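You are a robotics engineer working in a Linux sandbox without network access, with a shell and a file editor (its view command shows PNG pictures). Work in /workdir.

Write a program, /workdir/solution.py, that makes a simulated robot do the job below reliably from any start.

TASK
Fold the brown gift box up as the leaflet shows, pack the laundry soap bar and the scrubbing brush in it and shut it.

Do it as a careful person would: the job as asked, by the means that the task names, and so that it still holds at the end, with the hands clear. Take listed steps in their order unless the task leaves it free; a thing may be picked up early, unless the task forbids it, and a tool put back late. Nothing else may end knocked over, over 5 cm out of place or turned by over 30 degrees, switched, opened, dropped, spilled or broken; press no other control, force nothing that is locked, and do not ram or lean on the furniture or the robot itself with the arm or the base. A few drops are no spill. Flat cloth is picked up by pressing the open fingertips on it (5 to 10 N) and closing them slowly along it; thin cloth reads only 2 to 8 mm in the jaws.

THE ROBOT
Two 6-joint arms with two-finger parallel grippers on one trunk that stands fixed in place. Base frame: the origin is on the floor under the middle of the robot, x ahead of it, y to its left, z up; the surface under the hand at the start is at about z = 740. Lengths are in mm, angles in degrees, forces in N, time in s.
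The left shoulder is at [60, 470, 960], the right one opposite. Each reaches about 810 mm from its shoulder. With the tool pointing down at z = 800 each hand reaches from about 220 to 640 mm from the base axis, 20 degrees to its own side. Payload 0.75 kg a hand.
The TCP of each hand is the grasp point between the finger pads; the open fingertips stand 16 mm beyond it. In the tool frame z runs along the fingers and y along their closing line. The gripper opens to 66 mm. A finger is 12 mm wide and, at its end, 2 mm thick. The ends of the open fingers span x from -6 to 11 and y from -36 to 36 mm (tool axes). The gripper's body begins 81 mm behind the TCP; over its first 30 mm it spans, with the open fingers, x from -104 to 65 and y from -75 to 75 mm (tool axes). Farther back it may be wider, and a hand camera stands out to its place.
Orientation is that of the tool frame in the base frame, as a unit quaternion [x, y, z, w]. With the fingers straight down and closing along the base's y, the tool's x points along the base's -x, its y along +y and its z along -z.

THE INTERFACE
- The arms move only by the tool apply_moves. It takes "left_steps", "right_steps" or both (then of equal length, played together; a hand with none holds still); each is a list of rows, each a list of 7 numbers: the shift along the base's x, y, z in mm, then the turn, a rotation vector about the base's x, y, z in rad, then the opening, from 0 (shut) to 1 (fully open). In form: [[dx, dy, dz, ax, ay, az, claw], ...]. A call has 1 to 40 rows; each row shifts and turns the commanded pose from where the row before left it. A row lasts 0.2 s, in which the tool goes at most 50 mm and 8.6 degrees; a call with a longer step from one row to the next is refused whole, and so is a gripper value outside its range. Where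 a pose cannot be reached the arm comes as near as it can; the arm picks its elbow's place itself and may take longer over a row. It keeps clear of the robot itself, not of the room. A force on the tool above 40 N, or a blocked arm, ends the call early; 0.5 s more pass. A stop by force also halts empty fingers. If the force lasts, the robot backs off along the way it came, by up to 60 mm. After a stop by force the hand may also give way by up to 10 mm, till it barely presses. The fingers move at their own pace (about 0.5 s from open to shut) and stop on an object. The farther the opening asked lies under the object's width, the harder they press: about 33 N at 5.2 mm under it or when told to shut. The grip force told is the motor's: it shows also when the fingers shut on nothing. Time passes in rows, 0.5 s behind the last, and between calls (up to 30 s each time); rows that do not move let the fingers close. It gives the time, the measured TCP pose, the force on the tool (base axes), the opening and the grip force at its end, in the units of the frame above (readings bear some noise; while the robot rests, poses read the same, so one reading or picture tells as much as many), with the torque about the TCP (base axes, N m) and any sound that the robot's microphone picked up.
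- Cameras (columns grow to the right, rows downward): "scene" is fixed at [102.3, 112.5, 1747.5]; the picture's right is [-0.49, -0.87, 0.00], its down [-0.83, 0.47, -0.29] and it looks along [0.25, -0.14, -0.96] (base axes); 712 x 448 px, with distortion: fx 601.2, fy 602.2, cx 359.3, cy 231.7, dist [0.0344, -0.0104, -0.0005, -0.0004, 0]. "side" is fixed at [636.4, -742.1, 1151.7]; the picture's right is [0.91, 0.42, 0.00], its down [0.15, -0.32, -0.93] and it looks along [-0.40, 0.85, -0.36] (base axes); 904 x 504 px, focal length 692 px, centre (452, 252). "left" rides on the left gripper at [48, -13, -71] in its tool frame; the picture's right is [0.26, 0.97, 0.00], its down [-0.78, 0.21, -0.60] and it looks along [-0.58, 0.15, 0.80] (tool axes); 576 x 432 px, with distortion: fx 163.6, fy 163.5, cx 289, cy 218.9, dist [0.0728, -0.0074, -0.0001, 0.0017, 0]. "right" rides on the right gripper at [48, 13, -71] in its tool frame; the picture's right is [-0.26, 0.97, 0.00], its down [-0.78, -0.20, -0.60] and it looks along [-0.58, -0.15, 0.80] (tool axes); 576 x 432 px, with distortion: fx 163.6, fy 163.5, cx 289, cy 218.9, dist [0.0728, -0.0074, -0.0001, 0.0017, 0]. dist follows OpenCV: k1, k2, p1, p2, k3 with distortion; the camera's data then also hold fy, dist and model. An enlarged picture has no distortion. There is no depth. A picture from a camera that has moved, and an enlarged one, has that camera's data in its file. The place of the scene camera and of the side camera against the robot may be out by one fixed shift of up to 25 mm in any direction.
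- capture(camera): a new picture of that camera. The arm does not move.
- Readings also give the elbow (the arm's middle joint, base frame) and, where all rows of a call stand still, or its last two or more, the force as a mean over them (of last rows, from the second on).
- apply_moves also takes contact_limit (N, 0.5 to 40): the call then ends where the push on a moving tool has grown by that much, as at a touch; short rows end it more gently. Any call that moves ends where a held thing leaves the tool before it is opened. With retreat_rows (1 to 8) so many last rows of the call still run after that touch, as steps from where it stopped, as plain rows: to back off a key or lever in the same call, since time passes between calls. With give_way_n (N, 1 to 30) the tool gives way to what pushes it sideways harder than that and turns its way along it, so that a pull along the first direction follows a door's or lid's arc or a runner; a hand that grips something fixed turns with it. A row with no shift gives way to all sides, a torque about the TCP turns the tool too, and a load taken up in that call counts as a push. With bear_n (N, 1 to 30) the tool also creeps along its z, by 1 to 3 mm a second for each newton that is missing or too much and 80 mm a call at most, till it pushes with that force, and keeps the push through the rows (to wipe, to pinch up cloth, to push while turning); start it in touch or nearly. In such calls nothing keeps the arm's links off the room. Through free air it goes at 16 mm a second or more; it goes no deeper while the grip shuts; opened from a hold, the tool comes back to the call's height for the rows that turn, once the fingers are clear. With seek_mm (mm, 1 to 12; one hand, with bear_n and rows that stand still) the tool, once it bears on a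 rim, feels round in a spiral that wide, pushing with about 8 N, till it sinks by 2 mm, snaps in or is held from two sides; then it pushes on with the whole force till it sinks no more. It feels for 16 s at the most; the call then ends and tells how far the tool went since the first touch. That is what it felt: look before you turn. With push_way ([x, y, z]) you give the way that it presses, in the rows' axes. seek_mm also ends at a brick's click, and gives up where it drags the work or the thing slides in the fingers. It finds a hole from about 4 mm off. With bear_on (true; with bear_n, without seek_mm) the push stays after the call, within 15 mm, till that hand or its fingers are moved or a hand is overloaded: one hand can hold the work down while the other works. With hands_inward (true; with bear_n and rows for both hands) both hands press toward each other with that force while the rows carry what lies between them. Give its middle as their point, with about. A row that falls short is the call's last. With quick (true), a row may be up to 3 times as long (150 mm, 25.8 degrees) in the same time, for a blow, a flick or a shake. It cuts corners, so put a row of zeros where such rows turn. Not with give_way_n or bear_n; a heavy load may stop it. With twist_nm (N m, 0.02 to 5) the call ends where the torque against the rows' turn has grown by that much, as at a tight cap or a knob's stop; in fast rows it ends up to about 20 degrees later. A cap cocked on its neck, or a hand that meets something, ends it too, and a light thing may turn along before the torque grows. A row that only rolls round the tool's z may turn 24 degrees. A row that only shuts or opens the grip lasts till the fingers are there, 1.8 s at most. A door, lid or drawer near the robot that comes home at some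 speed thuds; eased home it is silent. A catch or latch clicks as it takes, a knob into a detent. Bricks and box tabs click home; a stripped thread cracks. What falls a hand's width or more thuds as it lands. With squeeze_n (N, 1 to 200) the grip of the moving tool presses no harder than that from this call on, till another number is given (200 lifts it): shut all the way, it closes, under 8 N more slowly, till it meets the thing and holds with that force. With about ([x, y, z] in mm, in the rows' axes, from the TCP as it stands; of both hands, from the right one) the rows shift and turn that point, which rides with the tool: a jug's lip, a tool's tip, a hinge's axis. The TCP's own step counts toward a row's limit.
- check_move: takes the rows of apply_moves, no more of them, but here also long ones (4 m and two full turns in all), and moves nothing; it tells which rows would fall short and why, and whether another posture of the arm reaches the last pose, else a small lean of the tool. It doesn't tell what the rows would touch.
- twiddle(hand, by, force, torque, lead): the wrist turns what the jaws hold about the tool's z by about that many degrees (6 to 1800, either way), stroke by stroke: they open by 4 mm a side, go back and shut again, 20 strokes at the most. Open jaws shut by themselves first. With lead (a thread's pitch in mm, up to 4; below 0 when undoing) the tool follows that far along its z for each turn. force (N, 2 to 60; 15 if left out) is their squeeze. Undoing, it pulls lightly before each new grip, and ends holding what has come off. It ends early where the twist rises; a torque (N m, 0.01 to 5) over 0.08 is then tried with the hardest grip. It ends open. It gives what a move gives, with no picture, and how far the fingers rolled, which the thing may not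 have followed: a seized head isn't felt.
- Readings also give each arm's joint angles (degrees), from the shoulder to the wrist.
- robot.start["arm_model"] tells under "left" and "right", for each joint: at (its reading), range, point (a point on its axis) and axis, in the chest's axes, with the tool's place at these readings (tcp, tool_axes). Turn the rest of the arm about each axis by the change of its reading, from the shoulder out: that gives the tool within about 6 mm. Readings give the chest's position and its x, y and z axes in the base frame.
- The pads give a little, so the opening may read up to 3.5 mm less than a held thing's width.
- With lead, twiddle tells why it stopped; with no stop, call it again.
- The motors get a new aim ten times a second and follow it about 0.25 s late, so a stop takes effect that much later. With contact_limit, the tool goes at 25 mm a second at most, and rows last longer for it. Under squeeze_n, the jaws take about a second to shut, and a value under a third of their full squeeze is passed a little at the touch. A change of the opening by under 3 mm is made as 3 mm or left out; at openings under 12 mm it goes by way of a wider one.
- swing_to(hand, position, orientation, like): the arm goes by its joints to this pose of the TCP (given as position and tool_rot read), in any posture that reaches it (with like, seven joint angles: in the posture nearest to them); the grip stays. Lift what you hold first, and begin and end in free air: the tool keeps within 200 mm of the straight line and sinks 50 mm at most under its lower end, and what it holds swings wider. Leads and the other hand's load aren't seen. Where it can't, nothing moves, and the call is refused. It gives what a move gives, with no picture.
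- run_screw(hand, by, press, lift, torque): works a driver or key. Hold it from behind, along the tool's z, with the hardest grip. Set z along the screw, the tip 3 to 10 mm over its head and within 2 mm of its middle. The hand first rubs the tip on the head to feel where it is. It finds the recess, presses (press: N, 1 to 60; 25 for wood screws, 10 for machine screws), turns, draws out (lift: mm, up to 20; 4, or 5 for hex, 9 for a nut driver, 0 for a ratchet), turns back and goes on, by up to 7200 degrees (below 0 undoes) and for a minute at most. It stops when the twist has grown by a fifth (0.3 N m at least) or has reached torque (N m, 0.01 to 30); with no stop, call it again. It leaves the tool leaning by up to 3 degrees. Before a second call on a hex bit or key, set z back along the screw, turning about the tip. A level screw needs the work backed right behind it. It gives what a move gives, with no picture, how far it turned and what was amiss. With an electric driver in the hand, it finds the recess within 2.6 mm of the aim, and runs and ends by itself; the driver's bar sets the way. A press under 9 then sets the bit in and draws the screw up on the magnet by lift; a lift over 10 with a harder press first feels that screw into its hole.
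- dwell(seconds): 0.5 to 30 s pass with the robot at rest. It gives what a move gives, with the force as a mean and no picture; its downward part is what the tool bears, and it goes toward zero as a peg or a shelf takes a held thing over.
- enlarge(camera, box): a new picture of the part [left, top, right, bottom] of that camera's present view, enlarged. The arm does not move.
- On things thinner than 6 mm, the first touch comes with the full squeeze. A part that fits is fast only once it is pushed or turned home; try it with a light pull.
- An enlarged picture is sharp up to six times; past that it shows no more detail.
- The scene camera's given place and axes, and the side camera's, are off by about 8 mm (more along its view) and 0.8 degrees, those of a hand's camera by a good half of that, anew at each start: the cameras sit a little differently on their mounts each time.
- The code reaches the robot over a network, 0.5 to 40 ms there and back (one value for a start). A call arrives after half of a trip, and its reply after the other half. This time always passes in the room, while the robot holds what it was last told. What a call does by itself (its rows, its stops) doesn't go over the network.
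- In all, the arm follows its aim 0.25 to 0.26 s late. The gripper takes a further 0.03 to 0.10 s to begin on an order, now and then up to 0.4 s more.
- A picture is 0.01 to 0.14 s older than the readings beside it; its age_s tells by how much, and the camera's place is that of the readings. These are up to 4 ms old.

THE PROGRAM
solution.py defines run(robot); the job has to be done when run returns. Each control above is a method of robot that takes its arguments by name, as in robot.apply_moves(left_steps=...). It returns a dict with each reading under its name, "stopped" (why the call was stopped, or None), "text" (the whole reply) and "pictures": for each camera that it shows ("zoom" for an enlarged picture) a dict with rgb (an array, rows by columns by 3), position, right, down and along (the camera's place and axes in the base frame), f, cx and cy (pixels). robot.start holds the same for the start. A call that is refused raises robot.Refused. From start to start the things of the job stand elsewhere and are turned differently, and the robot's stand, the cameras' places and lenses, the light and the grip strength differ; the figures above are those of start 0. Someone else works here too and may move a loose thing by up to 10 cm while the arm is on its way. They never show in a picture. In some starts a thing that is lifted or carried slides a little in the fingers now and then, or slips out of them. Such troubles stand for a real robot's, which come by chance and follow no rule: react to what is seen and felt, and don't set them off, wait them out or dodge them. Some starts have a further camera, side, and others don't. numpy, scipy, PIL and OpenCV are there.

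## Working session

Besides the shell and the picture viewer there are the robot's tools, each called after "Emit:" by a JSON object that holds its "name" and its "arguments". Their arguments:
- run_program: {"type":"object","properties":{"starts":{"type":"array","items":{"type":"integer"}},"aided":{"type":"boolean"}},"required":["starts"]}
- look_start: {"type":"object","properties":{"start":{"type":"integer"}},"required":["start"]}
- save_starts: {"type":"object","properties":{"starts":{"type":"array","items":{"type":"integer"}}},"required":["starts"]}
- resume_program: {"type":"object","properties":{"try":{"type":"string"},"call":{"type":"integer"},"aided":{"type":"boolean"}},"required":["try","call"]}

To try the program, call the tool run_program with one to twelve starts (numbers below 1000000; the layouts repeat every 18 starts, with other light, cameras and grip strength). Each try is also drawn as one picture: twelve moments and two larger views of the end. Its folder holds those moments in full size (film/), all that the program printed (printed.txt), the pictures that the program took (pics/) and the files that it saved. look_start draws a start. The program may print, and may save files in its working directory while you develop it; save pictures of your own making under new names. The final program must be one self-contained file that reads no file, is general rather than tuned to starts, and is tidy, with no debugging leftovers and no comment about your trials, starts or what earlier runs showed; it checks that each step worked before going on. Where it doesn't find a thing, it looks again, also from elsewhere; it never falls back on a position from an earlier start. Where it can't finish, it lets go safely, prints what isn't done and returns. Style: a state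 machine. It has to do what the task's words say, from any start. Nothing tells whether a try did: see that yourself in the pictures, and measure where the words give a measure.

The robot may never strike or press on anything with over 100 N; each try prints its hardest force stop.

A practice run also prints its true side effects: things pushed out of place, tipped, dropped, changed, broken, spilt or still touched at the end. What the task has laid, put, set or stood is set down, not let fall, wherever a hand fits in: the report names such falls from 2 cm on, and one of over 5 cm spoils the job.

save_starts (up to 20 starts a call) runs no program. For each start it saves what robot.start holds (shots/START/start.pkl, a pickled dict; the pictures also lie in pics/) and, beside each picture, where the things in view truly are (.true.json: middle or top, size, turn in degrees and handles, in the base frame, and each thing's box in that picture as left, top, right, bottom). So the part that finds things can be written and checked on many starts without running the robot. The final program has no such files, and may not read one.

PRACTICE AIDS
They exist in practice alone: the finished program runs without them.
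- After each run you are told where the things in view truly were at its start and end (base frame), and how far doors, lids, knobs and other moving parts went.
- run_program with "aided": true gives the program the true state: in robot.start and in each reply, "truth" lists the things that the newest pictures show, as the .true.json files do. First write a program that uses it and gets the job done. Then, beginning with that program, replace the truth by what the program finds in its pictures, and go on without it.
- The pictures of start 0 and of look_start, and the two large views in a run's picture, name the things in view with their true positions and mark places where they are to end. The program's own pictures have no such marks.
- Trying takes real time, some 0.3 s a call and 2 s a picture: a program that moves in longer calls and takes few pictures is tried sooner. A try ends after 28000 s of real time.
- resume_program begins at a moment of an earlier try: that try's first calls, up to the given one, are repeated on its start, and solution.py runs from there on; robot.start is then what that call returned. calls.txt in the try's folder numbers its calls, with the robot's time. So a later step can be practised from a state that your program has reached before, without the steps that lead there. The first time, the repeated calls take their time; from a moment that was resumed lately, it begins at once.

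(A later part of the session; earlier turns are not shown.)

```bash
cd /workdir; cat src/m3_plan.py
```

```text
# ---------------------------------------------------------------- planning

SIZES = {"soap bar": np.array([105.0, 48.0, 28.0]), "brush": np.array([100.0, 44.0, 31.0])}
LEAFLET = np.array([(x, y, z) for x, z in ((0, 0), (90, 285)) for y in (-215, 215)], float)
LOW_JOINTS = np.array([-170.0, -95.0, 8.0, -160.0, 16.0, -162.0])
HIGH_JOINTS = np.array([170.0, 66.0, 165.0, 160.0, 120.0, 162.0])
LONGEST_STRETCH = 585.0
HOVER = 90.0
BODY_BERTH = 33.0  # the arms refuse to come nearer to the robot's body
TRIFLING, EASY, BEARABLE = 1.2, 3.0, 4.0  # costs of plans
PARKED = {"left": np.array([12.0, -25.0, 115.0, 0.0, 80.0, 0.0]), "right": np.array([12.0, -25.0, 115.0, 0.0, 80.0, 0.0])}


@dataclass
class World:
    """What is known of the room. The x of `edge` and of `leaflet` points away from the robot."""
    box: Frame
    edge: Frame
    leaflet: Frame
    things: dict
    angles: dict
    ends: tuple = (-np.inf, np.inf)  # of the table, along the y of `edge`
    failed: tuple = ()  # hands and poses from which a step went wrong

    def distance(self, points, skip=(), berth=BODY_BERTH):
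        """Distance from points to the robot's platform and trunk (less a berth), the leaflet and the loose things."""
        nearest = np.minimum(cuboid_distance(points, *PLATFORM), np.hypot(points[..., 0], points[..., 1]) - TRUNK_RADIUS) - berth
        local = self.leaflet.inverse()(points)
        nearest = np.minimum(nearest, np.maximum(0.3 * local[..., 2] - 0.95 * local[..., 0], abs(local[..., 1]) - 260))
        for name, frame in self.things.items():
            if name not in skip:
                size = SIZES[name]
                nearest = np.minimum(nearest, cuboid_distance(frame.inverse()(points), size * (-0.5, -0.5, 0),
                                                              size * (0.5, 0.5, 1)))
        return nearest

    def room(self, points):
        """Distance from points to anything but the arms."""
        to_box = box_distance(self.box.inverse()(points), self.angles)
        return np.minimum(np.minimum(self.distance(points), to_box), points[..., 2] - TABLE_Z)


@dataclass
class Way:
    """One way in which a hand may do its part of a step, as key poses in the box frame."""
    cost: float
    keys: list
    style: object = None


class Choice:
    """Ways with equally many key poses, less those that would run into the table or the box."""

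    def __init__(self, ways, stages, touched=()):
        tcp = np.array([[key.tcp for key in way.keys] for way in ways])
        rot = np.array([[key.rot for key in way.keys] for way in ways])
        width = np.array([[key.width for key in way.keys] for way in ways])
        balls = hand_balls(tcp, rot, width)
        fingers, body = balls[..., :FINGER_COUNT, :], balls[..., FINGER_COUNT:, :]
        room = (body[..., 2] - HAND_RADII[FINGER_COUNT:]).min((1, 2)) - 8
        for key, angles in stages:
            room = np.minimum(room, (box_distance(body[:, key], angles) - HAND_RADII[FINGER_COUNT:]).min(1) - 8)
            room = np.minimum(room, (box_distance(fingers[:, key], angles, touched) - HAND_RADII[:FINGER_COUNT]).min(1))
        keep = np.flatnonzero(room > 0)
        self.ways = [ways[i] for i in keep]
        self.tcp, self.rot, self.width = tcp[keep], rot[keep], width[keep]
        self.cost = np.array([way.cost for way in self.ways]) + np.maximum(0, 1 - room[keep] / 6)

    def within_reach(self, hand, world, touched=()):
        """The numbers of the ways that this arm can go, with their costs and the arm's spheres."""
        tcp, rot = world.box(self.tcp), world.box.rot @ self.rot
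        q, stretch, _, _ = arm_inverse(hand, tcp, rot)
        slack = np.minimum(q - LOW_JOINTS, HIGH_JOINTS - q).min((1, 2))
        stretch = stretch.max(1)
        smooth = abs(np.diff(q, axis=1)).max((1, 2)) < 120
        found = np.flatnonzero((slack > 0) & (stretch < LONGEST_STRETCH) & smooth)
        balls = arm_balls(hand, tcp[found], rot[found], self.width[found])
        room = (world.distance(balls, touched) - ARM_RADII).min((1, 2))
        cost = (self.cost[found] + np.maximum(0, 1 - slack[found] / 15) + np.maximum(0, stretch[found] - 545) / 40
                + np.maximum(0, 1 - room / 30))
        for who, pose in world.failed:
            alike = (np.linalg.norm(tcp[found, 0] - pose.tcp, axis=1) < 12) & (abs(rot[found, 0] - pose.rot).max((1, 2)) < 0.12)
            cost += 0.7 * alike * (who == hand)
        free = room > 8
        return found[free], cost[free], balls[free]


@functools.cache
def tool_turns(leans, azimuths, rolls):
    """Orientations of the tool that point down, upright or leaning, each with its lean."""
    return [(lean, tool_axes(turn(Z, azimuth) @ (sind(lean), 0, -cosd(lean)), Y) @ turn(Z, roll))
            for lean in leans for azimuth in range(0, 360, azimuths if lean else 360) for roll in range(0, 360, rolls)]


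def anchor_ways(spots, leans=(0, 15, 28, 40), azimuths=30, rolls=45):
    """Shut fingers that press on one of these spots."""
    return [Way((lean / 35) ** 2, [tip_at(spot + Z * (HOVER - 20), rot), tip_at(spot, rot)], spot)
            for spot in spots for lean, rot in tool_turns(leans, azimuths, rolls)]


@dataclass
class Plan:
    """Which hand works in which way, and how the other one holds the box meanwhile."""
    cost: float
    hand: str
    way: Way
    anchor: Way = None


def crowding(gaps):
    """What it costs that the arms come this near to each other."""
    return np.where(gaps > 12, np.maximum(0, 45 - gaps) / 15, np.inf)


def best_plan(step, world, enough=0.0):
    """The cheapest plan for a step, or the first whose cost is low enough, or None."""
    best = None
    for hand in HANDS:
        numbers, costs, balls = step.work.within_reach(hand, world, step.touched)
        if len(numbers) and step.anchors:
            holds, hold_costs, hold_balls = step.anchors.within_reach(OTHER[hand], world, step.touched)
            spots = np.array([step.anchors.ways[i].style for i in holds]).reshape(-1, 3)
            hold_costs = hold_costs + np.where(world.edge.inverse()(world.box(spots))[:, 0] > 25, 0, np.inf)
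        for i in np.argsort(costs)[:12]:
            way = step.work.ways[numbers[i]]
            bound = best.cost if best else 12.0
            if costs[i] >= bound or (cost := costs[i] + step.surcharge(hand, way, world)) >= bound:
                continue
            if not step.anchors:
                best = Plan(cost, hand, way)
                continue
            totals = cost + hold_costs + step.anchor_cost(way, spots)
            order = np.argsort(totals)
            for first in range(0, len(order), 60):
                some = order[first:first + 60]
                if totals[some[0]] >= bound:
                    break
                hovering, *pressing = hold_balls[some].swapaxes(0, 1)
                gaps = [arm_gap(balls[i, [0, -1]], hovering), *(arm_gap(balls[i], key) for key in pressing)]
                paid = totals[some] + crowding(np.min(gaps, axis=0))
                if paid.min() < bound:
                    bound = paid.min()
                    best = Plan(bound, hand, way, step.anchors.ways[holds[some[paid.argmin()]]])
            if best and best.cost <= enough:
                return best
    return best


def plan_cost(step, world):
    plan = best_plan(step, world, enough=TRIFLING)
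    return max(TRIFLING, plan.cost) if plan and plan.cost < BEARABLE else 2 * BEARABLE


def can_take(hand, pose):
    q, stretch, _, _ = arm_inverse(hand, pose.tcp, pose.rot)
    return stretch < 600 and (q > LOW_JOINTS - 2).all() and (q < HIGH_JOINTS + 2).all()


def joint_line(hand, start, end, count):
    """Poses along a straight line between two sets of joint angles and openings."""
    return [posed(hand, q) for q in np.linspace(start, end, count)]


def find_route(rig, world, goals, busy=None, laden=None):
    """Postures through which the arms get to their goals without touching anything, or None.

    A hand without a goal comes back if it makes way; a busy one stays.
    """
    starts = {hand: rig.pose(hand) if hand == busy else rig.aim[hand] for hand in HANDS}
    goals, stops = {**starts, **goals}, {}
    for hand in HANDS:
        raised = [pose.shifted(Z * 110) for pose in (starts[hand], goals[hand])]
        stops[hand] = [posture(hand, starts[hand]), posture(hand, goals[hand]), np.append(PARKED[hand], goals[hand].width)]
        stops[hand] += [posture(hand, pose) for pose in raised if can_take(hand, pose)]
        if hand == busy:
            del stops[hand][2:]

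    @functools.cache
    def sweep(hand, a, b):
        poses = joint_line(hand, stops[hand][a], stops[hand][b], 16)
        balls = np.array([arm_balls(hand, pose.tcp, pose.rot, pose.width) for pose in poses])
        room = (world.room(balls) - ARM_RADII).min(1)
        if hand == laden:
            load = np.array([pose.tip() + np.outer((-32, 0, 32), pose.rot[:, 0]) for pose in poses])
            room = np.minimum(room, world.room(load).min(1) - 28)
        return balls, room

    def is_free(here, there):
        (left, left_room), (right, right_room) = (sweep(hand, a, b) for hand, a, b in zip(HANDS, here, there))
        between = np.array([arm_gap(one, other[None])[0] for one, other in zip(left, right)])
        return all(room.min() > min(30, *room[[0, -1]] - 4, *room[[0, -1]] * 0.6) and room[1:-1].min() > min(8, room[0] - 4)
                   for room in (left_room, right_room, between))

    def duration(here, there):
        return 15 + max(abs(stops[hand][a] - stops[hand][b])[:6].max() for hand, a, b in zip(HANDS, here, there))

    pairs = list(itertools.product(*(range(len(stops[hand])) for hand in HANDS)))
    queue, reached = [(0.0, [(0, 0)])], set()
    while queue:
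        time, route = heapq.heappop(queue)
        if route[-1] in reached or (len(route) > 1 and not is_free(*route[-2:])):
            continue
        if route[-1] == (1, 1):
            return [{hand: stops[hand][i] for hand, i in zip(HANDS, pair) if hand != busy} for pair in route]
        reached.add(route[-1])
        for pair in pairs:
            heapq.heappush(queue, (time + duration(route[-1], pair), route + [pair]))
    return None


def go_along(rig, route, step=49.0):
    paths = {hand: [] for hand in route[0]}
    for here, there in zip(route, route[1:]):
        count = 1
        for hand in paths:
            poses = joint_line(hand, here[hand], there[hand], 9)
            for a, b in zip(poses, poses[1:]):
                spin = np.degrees(np.linalg.norm(to_rotvec(b.rot @ a.rot.T)))
                count = max(count, 8 * np.linalg.norm(b.tcp - a.tcp) / 42, 8 * spin / 7.8)
        for hand in paths:
            paths[hand] += joint_line(hand, here[hand], there[hand], int(count) + 2)[1:]
    rig.move(paths, step=step, angle=8.5)


def travel(rig, world, goals, laden=None):
    """Takes the hands through free air to their goals."""
    if not (route := find_route(rig, world, goals, laden=laden)):
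        raise Trouble("no free way for the arms")
    go_along(rig, route, 25.0 if laden else 49.0)
```

```bash
cd /workdir; grep -n "^def \|^class " src/m4_vision.py; sed -n '/^class Ground/,/^class Sight/p' src/m4_vision.py
```

```text
5:class View:
72:class Outline:
132:class Contours:
179:class Ground:
222:def best_place(grounds, likenesses, solids, near, reach, yaws, rim):
236:def slabs(angles):
242:def block(name):
247:def find_table(grounds):
262:def find_leaflet(grounds, edge, near):
272:def likeness_of(name, ground):
280:def find_thing(name, grounds, near, reach):
289:def twist(before, after):
303:class Sight:
class Ground:
    """A view laid onto the table top: how much warmer and how much lighter than the table each cell looks."""
    CELL = 4.0
    CORNER = np.array([40.0, -660.0])
    SHAPE = (220, 330)

    def __init__(self, view):
        self.eye = view.camera.origin
        self.cells = self.CORNER + self.CELL * np.moveaxis(np.indices(self.SHAPE), 0, -1)
        tone, light, trust = np.moveaxis(view.sample(view.project(np.dstack([self.cells, np.full(self.SHAPE, TABLE_Z)]))), -1, 0)
        self.known = (trust > 0.9) & (np.linalg.norm(self.cells - self.eye[:2], axis=-1) < 4 * (self.eye[2] - TABLE_Z))
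        middle = self.known & (abs(self.cells - (450, 0)) < (230, 450)).all(-1)
        self.known &= middle.sum() > 500
        grey = np.percentile(tone[middle], 18) if self.known.any() else 0.0
        self.warmth = tone - grey
        self.lightness = light - (np.median(light[middle & (abs(self.warmth) < 0.08)]) if self.known.any() else 0.0)

    def rising(self, values, low, high):
        """-1 up to `low`, 1 from `high` on, 0 where the cell was not seen."""
        return np.float32(np.interp(values, (low, high), (-1, 1)) * self.known)

    def cover(self, solids, shape, corner):
        """Which cells of a map with that corner are hidden by convex solids, given by their corners."""
        covered = np.zeros(shape, np.uint8)
        for corners in solids:
            scale = (self.eye[2] - TABLE_Z) / np.maximum(self.eye[2] - corners[:, 2:], (self.eye[2] - TABLE_Z) / 3)
            shadow = (self.eye[:2] + (corners[:, :2] - self.eye[:2]) * scale - corner) / self.CELL
            cv2.fillConvexPoly(covered, cv2.convexHull(np.int32(shadow[:, ::-1] * 8)), 1, cv2.LINE_8, 3)
        return covered

    def leave_out(self, solids, margin=8):
        grown = np.ones((2 * int(margin / self.CELL) + 1,) * 2)
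        self.known &= cv2.dilate(self.cover(solids, self.SHAPE, self.CORNER), grown) == 0

    def match(self, likeness, place, solids, rim):
        """How well solids that stand at `place` would fit at each cell instead."""
        extent = abs(np.vstack(solids) - (*place[:2], TABLE_Z)).max(0)
        half = int(min(130, (extent[:2].max() + extent[2] + 2.5 * rim) / self.CELL))
        shape = self.cover(solids, (2 * half + 1, 2 * half + 1), place[:2] - half * self.CELL)
        template = shape - cv2.GaussianBlur(np.float32(shape), (0, 0), rim / self.CELL)
        return cv2.matchTemplate(np.pad(likeness, half), template, cv2.TM_CCORR) / (abs(template).sum() + 1e-6)


def best_place(grounds, likenesses, solids, near, reach, yaws, rim):
    """The place on the table, within reach of `near`, where solids fit best, and how well they fit there."""
    allowed = np.linalg.norm(grounds[0].cells - near[:2], axis=-1) < reach
    best = (-np.inf, None)
    for yaw in yaws:
        frame = on_table([*near[:2], yaw])
        fit = sum(ground.match(likeness, near, [frame(corners) for corners in solids], rim)
                  for ground, likeness in zip(grounds, likenesses))
        cell = np.unravel_index(np.where(allowed, fit, -np.inf).argmax(), fit.shape)
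        if fit[cell] > best[0]:
            best = (fit[cell], np.array([*grounds[0].cells[cell], yaw]))
    return best


def slabs(angles):
    """The corners of each panel, in the box frame."""
    return [frame(np.pad(PANELS[name].outline, ((0, 0), (0, 1)), constant_values=BOARD))
            for name, frame in panel_frames(angles).items()]


def block(name):
    """The corners of a loose thing, from the middle of its foot."""
    return np.array(list(itertools.product((-0.5, 0.5), (-0.5, 0.5), (0, 1)))) * SIZES[name]


def find_table(grounds):
    """The table's edge next to the robot, beyond which there is most grey and least floor, and its two ends."""
    grey = np.clip(sum(ground.rising(-ground.warmth, -0.17, -0.07) for ground in grounds), -1, 1) - 0.03
    cells = grounds[0].cells
    near, marks, best = np.linalg.norm(cells, axis=-1) < 610, np.arange(-1200, 1201, 4), (-np.inf, None)
    for yaw in np.arange(-60, 61, 1.5):
        way = turn(Z, yaw)[:2, 0]
        gains = np.cumsum(np.histogram(cells[near] @ way, marks, weights=grey[near])[0][::-1])[::-1]
        if gains.max() > best[0]:
            best = (gains.max(), on_table([*(way * marks[gains.argmax()]), yaw]))
    local = (cells - best[1].origin[:2]) @ best[1].rot[:2, :2]
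    sums = np.cumsum(np.histogram(local[..., 1], marks, weights=grey * (abs(local[..., 0] - 90) < 78))[0])
    return best[1], (marks[sums.argmin() + 1], marks[sums.argmax() + 1])


def find_leaflet(grounds, edge, near):
    """The foot of the leaflet, a light board that leans back, and how well it fits."""
    likenesses = [ground.rising(cv2.morphologyEx(ground.lightness, cv2.MORPH_CLOSE, np.ones((7, 7))), 0.12, 0.32)
                  for ground in grounds]
    place = np.array([*(near[:2] + edge.rot[:2, 0] * 300), edge.flat()[2]])
    for reach, turns in ((260, range(-30, 31, 6)), (50, range(-6, 7, 2))):
        fit, place = best_place(grounds, likenesses, [LEAFLET], place, reach, place[2] + np.array(turns), 25)
    return fit, on_table(place)


def likeness_of(name, ground):
    """From -1 to 1, how much each cell looks like the wooden brush, or like the blue and white soap bar."""
    if name == "brush":
        return ground.rising(np.maximum(ground.warmth, -ground.lightness - 0.4), 0.25, 0.5)
    blue_nearby = cv2.dilate(-ground.warmth * ground.known, np.ones((11, 11)))
    return ground.rising(np.minimum(np.maximum(-ground.warmth, ground.lightness - abs(ground.warmth)), blue_nearby), 0.15, 0.4)


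def find_thing(name, grounds, near, reach):
    """Where a loose thing lies, and how well it fits."""
    likenesses = [likeness_of(name, ground) for ground in grounds]
    seen_only = [np.where(ground.known, likeness, np.float32(-1)) for ground, likeness in zip(grounds, likenesses)]
    fit, place = best_place(grounds, seen_only, [block(name)], near, reach, range(0, 180, 12), 9)
    place = best_place(grounds, likenesses, [block(name)], place, 30, place[2] + np.arange(-12, 13, 3), 9)[1]
    return fit, on_table(place)


def twist(before, after):
    """The small motion from one frame to another, as the shift of the base's origin and the turn."""
    spin = to_rotvec(after.rot @ before.rot.T)
    return np.append(after.origin - before.origin - np.cross(spin, before.origin), spin)


FINGER_OUTLINE = np.array([(15.6, 17.5, -20), (8.75, 0.3, 16.4), (-1.25, 0, 15.6), (-17.7, 4.5, -30)])

# Narrow panels show too little of themselves. Their creases are sought together with the next, among these settings.
CHAINS = {"wall top": ([], []), "back wall": ([], []),
          "inner wall": (ROLL[1:], [(part * bend, bend - part * bend) for bend in range(0, 181, 5) for part in (0.1, 0.3, 0.5)]),
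          "lid": (LID[:2], [(back, lid) for back in range(0, 91, 6) for lid in np.arange(-5, 48 if back < 90 else 96, 2.5)])}


class Sight:
```

```bash
cd /workdir; sed -n '/^class Rig/,$p' src/m2_rig.py
```

```text
class Rig:
    """The robot's two arms.

    `aim` is where each tool would rest now if nothing touched it. What is `sent` differs from that by the joints'
    sag, and by their friction, which makes each joint trail in the direction of its `lead`.
    """

    def __init__(self, robot):
        self.robot = robot
        self.reply = robot.start
        self.heard = ""
        self.calibration = {hand: Calibration(hand) for hand in HANDS}
        self.aim = {hand: self.pose(hand) for hand in HANDS}
        self.lead = {hand: np.zeros(6) for hand in HANDS}
        self.sent = {hand: self.command(hand) for hand in HANDS}

    def take(self, reply):
        if "left_position" in reply:
            self.reply = reply
            self.heard += reply["text"]
        return reply

    def recalibrate(self, calibration):
        hand = calibration.hand
        self.aim[hand] = calibration.true_pose(posed(hand, self.calibration[hand].read_posture(self.aim[hand])))
        self.calibration[hand] = calibration

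    def pose(self, hand):
        return self.calibration[hand].true_pose(self.reading(hand))

    def reading(self, hand):
        rot = Rotation.from_quat(self.reply[f"{hand}_tool_rot"]).as_matrix()
        width = float(np.clip(self.reply[f"{hand}_width"], 0, JAW))
        return Pose(np.array(self.reply[f"{hand}_position"], float), rot, width)

    def joints(self, hand):
        return np.delete(self.reply[f"{hand}_joint angles"], 2)

    def effort(self, hand):
        """The force with which the tool pushes."""
        return -np.array(self.reply[f"{hand}_force"], float)

    def moment(self, hand):
        return np.array(self.reply[f"{hand}_moment"], float)

    def command(self, hand):
        q = self.calibration[hand].read_posture(self.aim[hand])
        return posed(hand, q + np.append(JOINT_PLAY * self.lead[hand] - JOINT_SAG, 0))

    def next_row(self, hand):
        """The row that takes the command as near to the aim as one row can."""
        last, goal = self.sent[hand], self.command(hand)
        shift, spin = capped(goal.tcp - last.tcp, 49.5), capped(to_rotvec(goal.rot @ last.rot.T), np.radians(8.5))
        self.sent[hand] = Pose(last.tcp + shift, from_rotvec(spin) @ last.rot, goal.width)
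        return [*map(float, shift), *map(float, spin), float(np.clip(goal.width / JAW, 0, 1))]

    def rows_to(self, hand, poses, step, angle, stuck):
        rows = []
        for pose in poses:
            start = self.aim[hand]
            shift, spin = pose.tcp - start.tcp, to_rotvec(pose.rot @ start.rot.T)
            count = int(np.ceil(max(np.linalg.norm(shift) / step, np.degrees(np.linalg.norm(spin)) / angle, 1e-6)))
            for share in np.linspace(0, 1, count + 1)[1:]:
                before = posture(hand, self.aim[hand])
                self.aim[hand] = Pose(start.tcp + shift * share, from_rotvec(spin * share) @ start.rot, pose.width)
                if not stuck:
                    self.lead[hand] = np.clip(self.lead[hand] + 25 * (posture(hand, self.aim[hand]) - before)[:6], -1, 1)
                rows.append(self.next_row(hand))
        while max(map(abs, (row := self.next_row(hand))[:6])) > 1e-4:
            rows.append(row)
        return rows

    def move(self, paths, step=40.0, angle=8.0, stuck=False, **options):
        """Takes the hands through their lists of poses, together. A tool that is stuck only changes its push."""
        rows = {hand: self.rows_to(hand, poses, step, angle, stuck) for hand, poses in paths.items()}
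        count = max(map(len, rows.values()))
        for hand in rows:
            rows[hand] += [[0.0] * 6 + [rows[hand][-1][6]]] * (count - len(rows[hand]))
        for first in range(0, count, 40):
            steps = {f"{hand}_steps": part[first:first + 40] for hand, part in rows.items()}
            try:
                reply = self.take(self.robot.apply_moves(**steps, **options))
                stopped = reply["stopped"] or ("out of reach" in reply["text"] and "an arm fell short of its pose")
            except self.robot.Refused as refusal:
                stopped = str(refusal)
            if stopped:
                aims = {hand: [aim] for hand, aim in self.aim.items()}
                self.slacken()
                if "left the tool" in stopped and all(len(poses) == 1 for poses in paths.values()):
                    return self.move(aims, step, angle, stuck, **options)
                raise Trouble(stopped)

    def slacken(self):
        """After a stop, both arms are commanded to where they stand."""
        for hand in HANDS:
            self.sent[hand], self.lead[hand] = self.reading(hand).opened(self.aim[hand].width), np.zeros(6)
            sagged = posed(hand, posture(hand, self.sent[hand]) + np.append(JOINT_SAG, 0))
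            self.aim[hand] = self.calibration[hand].true_pose(sagged)

    def go(self, hand, *poses, **options):
        self.move({hand: poses}, **options)

    def settle(self, *hands, within=1.5, tries=2):
        """In free air: takes the readings as the truth about the aims, and moves again where they are off."""
        goals = {hand: self.aim[hand] for hand in hands}
        for tries_left in range(tries, -1, -1):
            for hand in hands:
                self.aim[hand] = self.pose(hand).opened(goals[hand].width)
                self.sent[hand] = self.command(hand)
            off = {hand: [goal] for hand, goal in goals.items() if np.linalg.norm(goal.tcp - self.aim[hand].tcp) > within}
            if not off or not tries_left:
                return
            self.move(off)

    def sprung(self, hand, pose, force):
        """The aim at which the soft arm pushes with that much more force than it does at `pose`."""
        jacobian = arm_forward(hand, self.joints(hand))[2]
        give = jacobian @ (jacobian[:3].T @ force / JOINT_STIFFNESS)
        return Pose(pose.tcp + 1000 * give[:3], from_rotvec(give[3:]) @ pose.rot, pose.width)

    def push(self, hand, force):
        self.go(hand, self.sprung(hand, self.aim[hand], force), stuck=True)

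    def lag_force(self, hand, goal):
        """How much harder the arm would have to push to get its TCP to a goal."""
        jacobian = arm_forward(hand, self.joints(hand))[2][:3]
        return np.linalg.solve(1000 * jacobian @ (jacobian / JOINT_STIFFNESS).T, goal.tcp - self.pose(hand).tcp)

    def lag(self, hand, goal):
        return np.linalg.norm(goal.tcp - self.pose(hand).tcp)

    def follow(self, stops, most=8.0, step=12.0, note=None):
        """Goes through stops that give each hand a pose and the force expected there. A hand that lags pushes up to `most` harder."""
        extra = dict.fromkeys(HANDS, np.zeros(3))
        for goals in stops:
            self.move({hand: [self.sprung(hand, pose, force + extra[hand])] for hand, (pose, force) in goals.items()}, step=step)
            for hand, (pose, _) in goals.items():
                extra[hand] = capped(extra[hand] + 0.6 * self.lag_force(hand, pose), most)
            if note: note("lag " + " / ".join(",".join(f"{v:.0f}" for v in pose.tcp - self.pose(hand).tcp) for hand, (pose, _) in goals.items()))

    def hold_force(self, hand, force, tries=2, within=2.5):
        """Brings the push of a tool that is stuck on something to this force."""
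        for _ in range(tries):
            error = force - self.effort(hand)
            if np.linalg.norm(error) < within:
                return
            self.push(hand, 0.7 * error)

    def touch(self, hand, pose):
        """Comes straight down to a pose, or on beyond it, until a fingertip touches something firm."""
        self.go(hand, pose.shifted(Z * 9), step=25)
        self.settle(hand, tries=0)
        free = self.effort(hand)[2]
        for depth in (1, 5, 9, 13, 17):
            self.go(hand, pose.shifted(-Z * depth), step=5)
            if free - self.effort(hand)[2] > 4.5:
                return
        raise Trouble("the finger found nothing to press on")

    def press_on(self, hand, pose, force):
        self.touch(hand, pose)
        self.hold_force(hand, force, tries=4, within=3.5)

    def lift_off(self, hand, height):
        """Takes the load off a pressing tool, and raises it, slowly at first."""
        here = self.pose(hand).opened(self.aim[hand].width)
        rising = [here.shifted(Z * z) for z in (0, 5, 10, 20, height)]
        self.go(hand, *rising, step=22)

    def wait(self, seconds):
        self.take(self.robot.dwell(seconds=seconds))

    def picture(self, camera):
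        return self.take(self.robot.capture(camera=camera))["pictures"][camera]

    def enlarged(self, camera, box):
        return self.take(self.robot.enlarge(camera=camera, box=[int(side) for side in box]))["pictures"]["zoom"]
```

```bash
cd /workdir; sed -n '/^class Step/,/^class Nick/p' src/m5_skills.py; sed -n '/^class SeatTabs/,/^class RaiseBack/p' src/m5_skills.py; cat dev/harness.py
```

```text
class Step:
    """Something that one hand does to the box, mostly while the other hand pins the blank to the table."""
    touched = ()
    anchors = None
    push = 5.0
    result = {}

    def surcharge(self, hand, way, world):
        """What a way costs beyond its own poses."""
        return 0.0

    def worked(self, angles):
        return all(angles[name] > 0.45 * angle for name, angle in self.result.items() if angle > 0)

    def approach(self, plan, world):
        """The poses from which the hands begin."""
        goals = {plan.hand: plan.way.keys[0].seen_from(world.box)}
        if plan.anchor:
            goals[OTHER[plan.hand]] = plan.anchor.keys[0].seen_from(world.box)
        return goals

    def look(self, job, plan):
        job.glance(OTHER[plan.hand] if plan.anchor else plan.hand)

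    def anchor_cost(self, way, spots):
        """An anchor off the line of the push lets the blank swing round."""
        torque = self.push * abs(spots @ self.hinge.along - way.style.offset) / 1000
        return np.where(torque < 0.75, (torque / 0.45) ** 2, np.inf)

    def pin(self, job, plan, preload):
        """Presses the other hand's shut fingers on the blank, braced against the coming push. Returns the box's place."""
        hand, box = OTHER[plan.hand], job.world.box
        job.rig.press_on(hand, plan.anchor.keys[-1].seen_from(box), box.rot @ preload - ANCHOR_PRESS * Z)
        return job.glance(plan.hand, slid=3.0)

    def unpin(self, job, plan):
        job.rig.lift_off(OTHER[plan.hand], HOVER - 20)


@dataclass
class Grip:
    """How the working finger stands to a crease."""
    finger: int
    offset: float
    rot: np.ndarray
    lean: float = 0.0
    top: float = 0.0


class Nick(Step):
class SeatTabs(Step):
    """Presses the middle of the rolled front wall right down."""
    name = "tabs"
    touched = FRONT
    result = {"seated": 1}
    PRESS = 27.0

    def __init__(self, angles):
        self.work = Choice(ridge_ways((-25, 0, 25)), [(1, angles)], self.touched)

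    def perform(self, job, plan):
        job.rig.press_on(plan.hand, plan.way.keys[1].seen_from(job.world.box), -self.PRESS * Z)
        job.note("pressed")
        rock(job, plan.hand)
        job.rig.lift_off(plan.hand, HOVER - 20)


class RollOver(Step):
    """Rolls the inner wall over the front ears and pinches it to the front wall, while the other hand presses it home."""
    # The leading fingertip's y and z, the tool's lean and opening, and the push along y and z.
    OVER = [(-135, 80, 25, 30, 1, 0), (-110, 95, 25, 30, 3, 0), (-80, 100, 25, 30, 4, 0), (-62, 98, 22, 34, 4, -1),
            (-45, 89, 15, 42, 2, -3), (-33, 76, 8, 52, 0, -4), (-27, 60, 3, 60, 0, -6)]
    AGAIN = [(-76, 72, 32, 66, 0, 0), (-52, 79, 32, 66, 3, 0), (-34, 81, 30, 66, 4, 0), (-20, 77, 24, 66, 4, 0),
             (-17, 63, 12, 64, 3, -3)]
    DOWN = [(-27, 47, 0, 60, -1, -6), (-30, 35, 0, 58, -3, -5), (-37, 25, 0, 50, -4, -4), (-46, 17, 0, 42, -5, -2),
            (-54, 14, 0, 34, -6, 0)]
    name = "inner wall"
    touched = FRONT
    push = 8.0
    pinched = {"front wall": 90.0, "wall top": 70.0, "inner wall": 110.0}
    result = {"front wall": 90.0, "wall top": 90.0, "inner wall": 90.0, "tabs": 1}
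    PRESS = 24.0

    def __init__(self, angles):
        self.hinge, rolled = hinge_of("front wall"), {**angles, **self.pinched}
        if angles["wall top"] + angles["inner wall"] > 70:
            self.path = np.array(self.AGAIN + self.DOWN, float)
        else:
            self.path = np.array(self.OVER + self.DOWN, float)
            leaning = self.hinge.length * (self.hinge.radial(min(angles["front wall"], 90)) - Z)
            self.path[:2, :2] += np.outer((1, 0.67), leaning[1:])
        ways = []
        for offset, finger, sideways in itertools.product((-52, -30, 30, 52), (1, -1), SIDEWAYS[1:-1]):
            grip = Grip(finger, offset, None, sideways)
            keys = [self.at(grip, *self.path[row, :4]) for row in (0, 2, -6, -3, -1)]
            ways.append(Way((sideways / 26) ** 2, [keys[0].shifted(Z * 65), *keys], grip))
        self.work = Choice(ways, [(1, angles), (4, rolled), (5, rolled)], self.touched)
        spots = lying(grid((-55, -25, 0, 25, 55), (20, 45, 100, 120)), angles)
        self.anchors = Choice(anchor_ways(spots), [(1, {**angles, "front wall": 90.0}), (1, rolled)])
        self.ridge = Choice(ridge_ways((-72, -50, -25, 0, 25, 50, 72)), [(1, rolled)], self.touched)

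    def at(self, grip, y, z, lean, width):
        return tip_at(np.array([grip.offset, y, z]), self.hinge.facing(grip.finger, lean, grip.lean), width, -grip.finger)

    def anchor_cost(self, way, spots):
        return super().anchor_cost(way, spots) + 0.5 * (spots[:, 1] > 76)

    def pressers(self, hand, pinch, world, spare):
        """The ways in which the other hand can press on the ridge, with this much room to spare beside the pinch, cheapest first."""
        mine = arm_balls(hand, pinch.tcp + np.outer((0, 70), Z), np.array([pinch.rot] * 2), np.array([20, 60]))
        numbers, costs, balls = self.ridge.within_reach(OTHER[hand], world)
        gaps = arm_gap(mine, balls).min(1)
        costs = costs + np.where(gaps > spare, crowding(np.maximum(gaps, 13)), np.inf)
        return [(costs[i], self.ridge.ways[numbers[i]]) for i in np.argsort(costs) if costs[i] < np.inf]

    def surcharge(self, hand, way, world):
        pressers = self.pressers(hand, self.at(way.style, -68, 12, 0, 20).seen_from(world.box), world, 19)
        return pressers[0][0] / 2 if pressers and pressers[0][0] < 3.5 else np.inf

    def roll(self, job, plan):
        rig, hand, grip, box = job.rig, plan.hand, plan.way.style, job.world.box
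        rig.go(hand, plan.way.keys[1].seen_from(box), step=25)
        rig.settle(hand, within=3, tries=1)
        stops = ({hand: (self.at(grip, *row[:4]).seen_from(box), box.rot @ (0, *row[4:]))} for row in self.path[1:])
        rig.follow(stops, most=6, note=job.note)

    def pinch(self, job, plan):
        """Draws the inner wall in until it is upright, with the tabs over their slots."""
        rig, hand, box = job.rig, plan.hand, job.world.box
        rig.go(hand, rig.sprung(hand, self.at(plan.way.style, -69, 14, 0, 0).seen_from(box), box.rot @ (0, -4, 2)), step=12)
        for force in ((-7, 5), (-3, 2), (-11, 6), (-4, 2), (-13, 7)):
            rig.hold_force(hand, box.rot @ (0, *force), tries=1, within=0)
            job.note(f"pinch {rig.pose(hand).width:.1f}")
            if rig.pose(hand).width < 10:
                break
        if rig.pose(hand).width > 14:
            raise Trouble("the inner wall did not come upright")
        rig.hold_force(hand, -4 * Z, tries=1)
        job.expect(self.pinched)

    def press_ridge(self, job, plan):
        rig, other, world = job.rig, OTHER[plan.hand], job.world
        self.unpin(job, plan)
        for _, press in self.pressers(plan.hand, rig.pose(plan.hand), world, 5)[:40:3]:
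            if route := find_route(rig, world, {other: press.keys[0].seen_from(world.box)}, busy=plan.hand):
                go_along(rig, route)
                rig.settle(other, within=3, tries=1)
                return rig.press_on(other, press.keys[1].seen_from(job.glance(other, slid=3.0)), -self.PRESS * Z)
        raise Trouble("the other hand cannot get at the ridge")

    def latch(self, job, plan):
        """Eases the pinch by degrees, so that the inner wall slides down before it can spring away from the slots."""
        rig, hand, other = job.rig, plan.hand, OTHER[plan.hand]
        job.note("pressed")
        for squeeze in (9, 6, 4):
            if "click" not in rig.heard:
                rig.go(hand, *[rig.aim[hand]] * 3, stuck=True, squeeze_n=squeeze)
                job.note(f"eased {rig.pose(hand).width:.1f} {rig.reply[hand + '_grasp_force']}")
            if "click" not in rig.heard:
                rock(job, other)
        here = rig.pose(hand)
        rig.go(hand, *[rig.aim[hand].opened(here.width + 5)] * 2, stuck=True, squeeze_n=200)
        rig.go(hand, here.opened(26))
        rock(job, other)

    def let_go(self, job, plan):
        """Opens wide, or else an inner wall that springs back would hook the box to the hand."""
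        rig, finger, here = job.rig, plan.way.style.finger, job.rig.pose(plan.hand)
        wide = tip_at(here.tip(finger) + job.world.box.rot @ (0, -9, 3), here.rot, 30 if "click" in rig.heard else 62, finger)
        rig.go(plan.hand, wide, squeeze_n=200, step=16)
        rig.go(plan.hand, wide, wide.shifted(Z * 75), step=16)

    def perform(self, job, plan):
        job.expect({"seated": 0})
        self.pin(job, plan, -Y * 3)
        self.roll(job, plan)
        try:
            for phase in (self.pinch, self.press_ridge, self.latch):
                phase(job, plan)
        finally:
            self.let_go(job, plan)
        self.unpin(job, plan)
        if "click" not in job.rig.heard:
            raise Trouble("the tabs did not click")


class RaiseBack(Step):


# ================= dev harness (real sight, truth only for printing) =================
import pickle, base64, time as _time
np.set_printoptions(precision=1, suppress=True, linewidth=200)
I = lambda v: ','.join(f'{x:.0f}' for x in v)
SHORT = {k: ''.join(w[0] for w in k.split()) for k in CREASES}
SAVED = None

class DevRig(Rig):
    def __init__(s, robot):
        s.T = {}; s.fresh = set(); s.shots = []; s.log = []; s.aim = {}; s.calls = -1
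        super().__init__(robot); s.take(robot.start)
    def take(s, r):
        for t in r.get('truth') or []: s.T[t['name'].replace('brown gift box ', '')] = t
        if r.get('truth'): s.fresh = {t['name'].replace('brown gift box ', '') for t in r['truth']}
        s.calls += 1
        if 'left_position' in r:
            for l in r['text'].split('\n'):
                if not l.startswith(('stop', 't:', 'left_', 'right_', 'chest', 'left joints allow', 'right joints allow')): print('   NOTE', l[:200])
        s.log.append(({h: (p.tcp, p.rot) for h, p in s.aim.items()}, {k: v for k, v in r.items() if k != 'pictures'}))
        return super().take(r)
    def true_box(s):
        b = s.T['brown gift box']; return on_table([*b['centre'][:2], b['yaw']])
    def true_angles(s): return {k: s.T[k]['now'] if k in s.T else 0.0 for k in CREASES}
    told = {}
    def brief(s, changes=False):
        if not s.T: return f"t={s.reply['t']:.0f} #{s.calls}"
        b = s.T['brown gift box']; old, s.told = s.told, s.true_angles()
        return f"t={s.reply['t']:.0f} #{s.calls} ({b['centre'][0]:.0f},{b['centre'][1]:.0f},{b['yaw']:.0f}{'^%d' % b['tilt'] if b['tilt'] else ''}) " + ' '.join(f"{SHORT[k]}={v:.{int(abs(v) < 9)}f}{'' if k in s.fresh else '?'}" for k, v in s.true_angles().items() if (abs(v - old.get(k, 0)) if changes else abs(v)) > 0.6) + s.items(changes)
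    lay = {}
    def items(s, changes):
        old, s.lay = s.lay, {k[-5:]: I([*v['centre'], v['yaw'], v['tilt']]) for k, v in s.T.items() if k in ('laundry soap bar', 'scrubbing brush')}
        return ''.join(f' {k}={v}' for k, v in s.lay.items() if v != old.get(k) or not changes)
    def zoom(s, c, X, half):
        p = s.cams[c]
        d = np.asarray(X, float) - p['position']; z = d @ p['along']
        u = p['cx'] + p['f'] * (d @ p['right']) / z; v = p['cy'] + p['f'] * (d @ p['down']) / z
        H, W = p['rgb'].shape[:2]; a = half * p['f'] / z; b = a * H / W
        u = np.clip(u, a, W - a); v = np.clip(v, b, H - b)
        s.enlarged(c, [max(0, u - a), max(0, v - b), min(W, u + a), min(H, v + b)])

class DevJob(Job):
    verbose = True; plan = None; task = 'LOOK'
    def __init__(s, robot):
        super().__init__(robot); s.rig = DevRig(robot); s.marks = {}; s.shots = []; s.pending = []
        s.rig.cams = dict(robot.start.get('pictures', {}))
        if SAVED:
            d = pickle.loads(base64.b64decode(SAVED)); P = lambda t: Pose(*t); F = lambda t: Frame(*t)
            s.sight.state, s.sight.cov = d['sight']; r = s.rig; r.calls = d['calls']; r.lead = d['lead']
            r.calibration = {h: s.sight.calibration(h) for h in HANDS}
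            r.aim = {h: P(d['aim'][h]) for h in HANDS}; r.sent = {h: P(d['sent'][h]) for h in HANDS}
            s.world = World(s.sight.box, F(d['edge']), F(d['leaflet']), {k: F(v) for k, v in d['things'].items()}, s.sight.angles, d.get('ends', (-600, 600)))
            r.cams = {c: {**p, 'rgb': np.zeros(p['rgb'], np.uint8)} for c, p in d['cams'].items()}
            s.scene = View('scene', r.cams['scene']); s.scene.camera = s.sight.camera(s.scene); vars(s).update(d.get('more', {})); r.heard = d.get('heard', '')
            s.done = {(k if isinstance(k, str) else (globals()[k[0]], k[1])): v for k, v in s.done.items()}; s.adopt()
    def state(s):
        r, w, U = s.rig, s.world, lambda o: tuple(vars(o).values())
        return dict(sight=(s.sight.state.copy(), s.sight.cov.copy()), calls=r.calls, lead=dict(r.lead), aim={h: U(r.aim[h]) for h in HANDS}, sent={h: U(r.sent[h]) for h in HANDS},
                    edge=U(w.edge), ends=w.ends, leaflet=U(w.leaflet), things={k: U(v) for k, v in w.things.items()}, cams={c: {**p, 'rgb': p['rgb'].shape} for c, p in r.cams.items() if c not in HANDS},
                    more=dict(done={(k if isinstance(k, str) else (k[0].__name__, k[1])): v for k, v in s.done.items()}, task=s.task), heard='click' * ('click' in r.heard))
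    def mark(s): s.marks[s.rig.calls] = s.state()
    def view(s, source, picture=None, **k):
        picture = picture or s.rig.picture(source)
        ok, png = cv2.imencode('.png', picture['rgb'])
        s.pending.append((source, {**picture, 'rgb': png}, {k: v for k, v in s.rig.reply.items() if k not in ('pictures', 'truth', 'text')}))
        s.before = (s.sight.state.copy(), s.sight.cov.copy())
        return super().view(source, picture, **k)
    def seen(s, tag, doubtful=()):
        s.shots.append(dict(tag=tag, views=s.pending, before=s.before, after=s.sight.state.copy(), doubtful=list(doubtful), truth=dict(s.rig.T), calls=s.rig.calls)); s.pending = []
        if not s.rig.T: return ' '.join([I(s.sight.state[:3]), *[f'{SHORT[k]}={v:.0f}' for k, v in s.sight.angles.items() if abs(v) > 2]])
        d = s.sight.state[:3] - s.rig.true_box().flat(); d[2] = wrap(d[2]); T = s.rig.true_angles()
        return f'err {I(d)} ' + ' '.join(f'{SHORT[k]}{v - T[k]:+.0f}' for k, v in s.sight.angles.items() if abs(v - T[k]) > 3.5 and k in s.rig.fresh)
    def survey(s, **k):
        doubtful = list(s.doubtful)
        try: return super().survey(**k)
        finally: print('   done', s.rig.brief(not s.verbose), '|', s.seen('survey', doubtful)); s.mark()
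    def glance(s, hand, **k):
        try: return super().glance(hand, **k)
        finally:
            e = s.seen('glance')
            if s.verbose: print('   glance', e)
    def note(s, tag):
        if not s.verbose: return
        rig, h = s.rig, s.plan.hand; inv = s.world.box.inverse()
        print("  ", tag, "tip", I(inv(rig.pose(h).tip(getattr(s.plan.way.style, 'finger', 0)))), 'F', I(inv.rot @ rig.effort(h)), 'A', I(inv(rig.pose(OTHER[h]).tip())), 'F', I(inv.rot @ rig.effort(OTHER[h])), rig.brief(True).split(' p bar')[0])
    def carry_out(s, step, plan):
        s.plan = plan; k = plan.way.keys[1]
        print('==', type(step).__name__, step.name, plan.hand, f'cost {plan.cost:.1f}', *(['z', I(k.rot[:, 2] * 10), 'tip', I(k.tip()), *(['anchor', I(plan.anchor.style), I(plan.anchor.keys[1].rot[:, 2] * 10)] if plan.anchor else [])] if s.verbose else []))
        super().carry_out(step, plan)
    def move_box(s, goal):
        print('== Move to', I(goal), f'cpu {_time.process_time():.0f}'); super().move_box(np.array(goal, float))
    def spot(s, name, hand):
        try: super().spot(name, hand)
        finally:
            s.seen('spot'); t = [v for k, v in s.rig.T.items() if name in k]
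            print('   spot', I(s.world.things[name].flat()) if name in s.world.things else None, 'true', *[I([*v['centre'], v['yaw']]) for v in t])
    def see_room(s, views): super().see_room(views); s.room()
    def room(s):
        w = s.world; print('   edge', I(w.edge.flat()), I(w.ends), 'leaflet', I(w.leaflet.flat()), *[f'{k} {I(v.flat())}' for k, v in w.things.items()])

class DevMachine(Machine):
    until = State.DONE; MOST_TROUBLES = 4
    def __init__(s, job):
        super().__init__(job); s.state = s.task = State[job.task]
    def turn(s):
        if s.state is s.until: return State.DONE
        if s.state is not s.task and s.state is not State.RECOVER: print('####', s.state.name, s.job.rig.brief(), f'cpu {_time.process_time():.0f}')
        if s.state is not State.RECOVER: s.job.task = s.state.name
        return super().turn()
    def note_trouble(s, e):
        super().note_trouble(e); print('   TROUBLE', str(e)[:110], s.job.rig.brief(True))
        if not isinstance(e, Trouble):
            import traceback; print(traceback.format_exc()[-700:])

def main(job): DevMachine(job).run()

def run(robot):
    job = DevJob(robot)
    try: main(job)
    except Exception:
        import traceback; print(traceback.format_exc()[-900:])
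    finally:
        print('END', job.rig.brief()); print(' ' * 2600)
        for n, o in (('log', job.rig.log), ('shots', job.shots), ('marks', job.marks)): pickle.dump(o, open(n + '.pkl', 'wb'))
```

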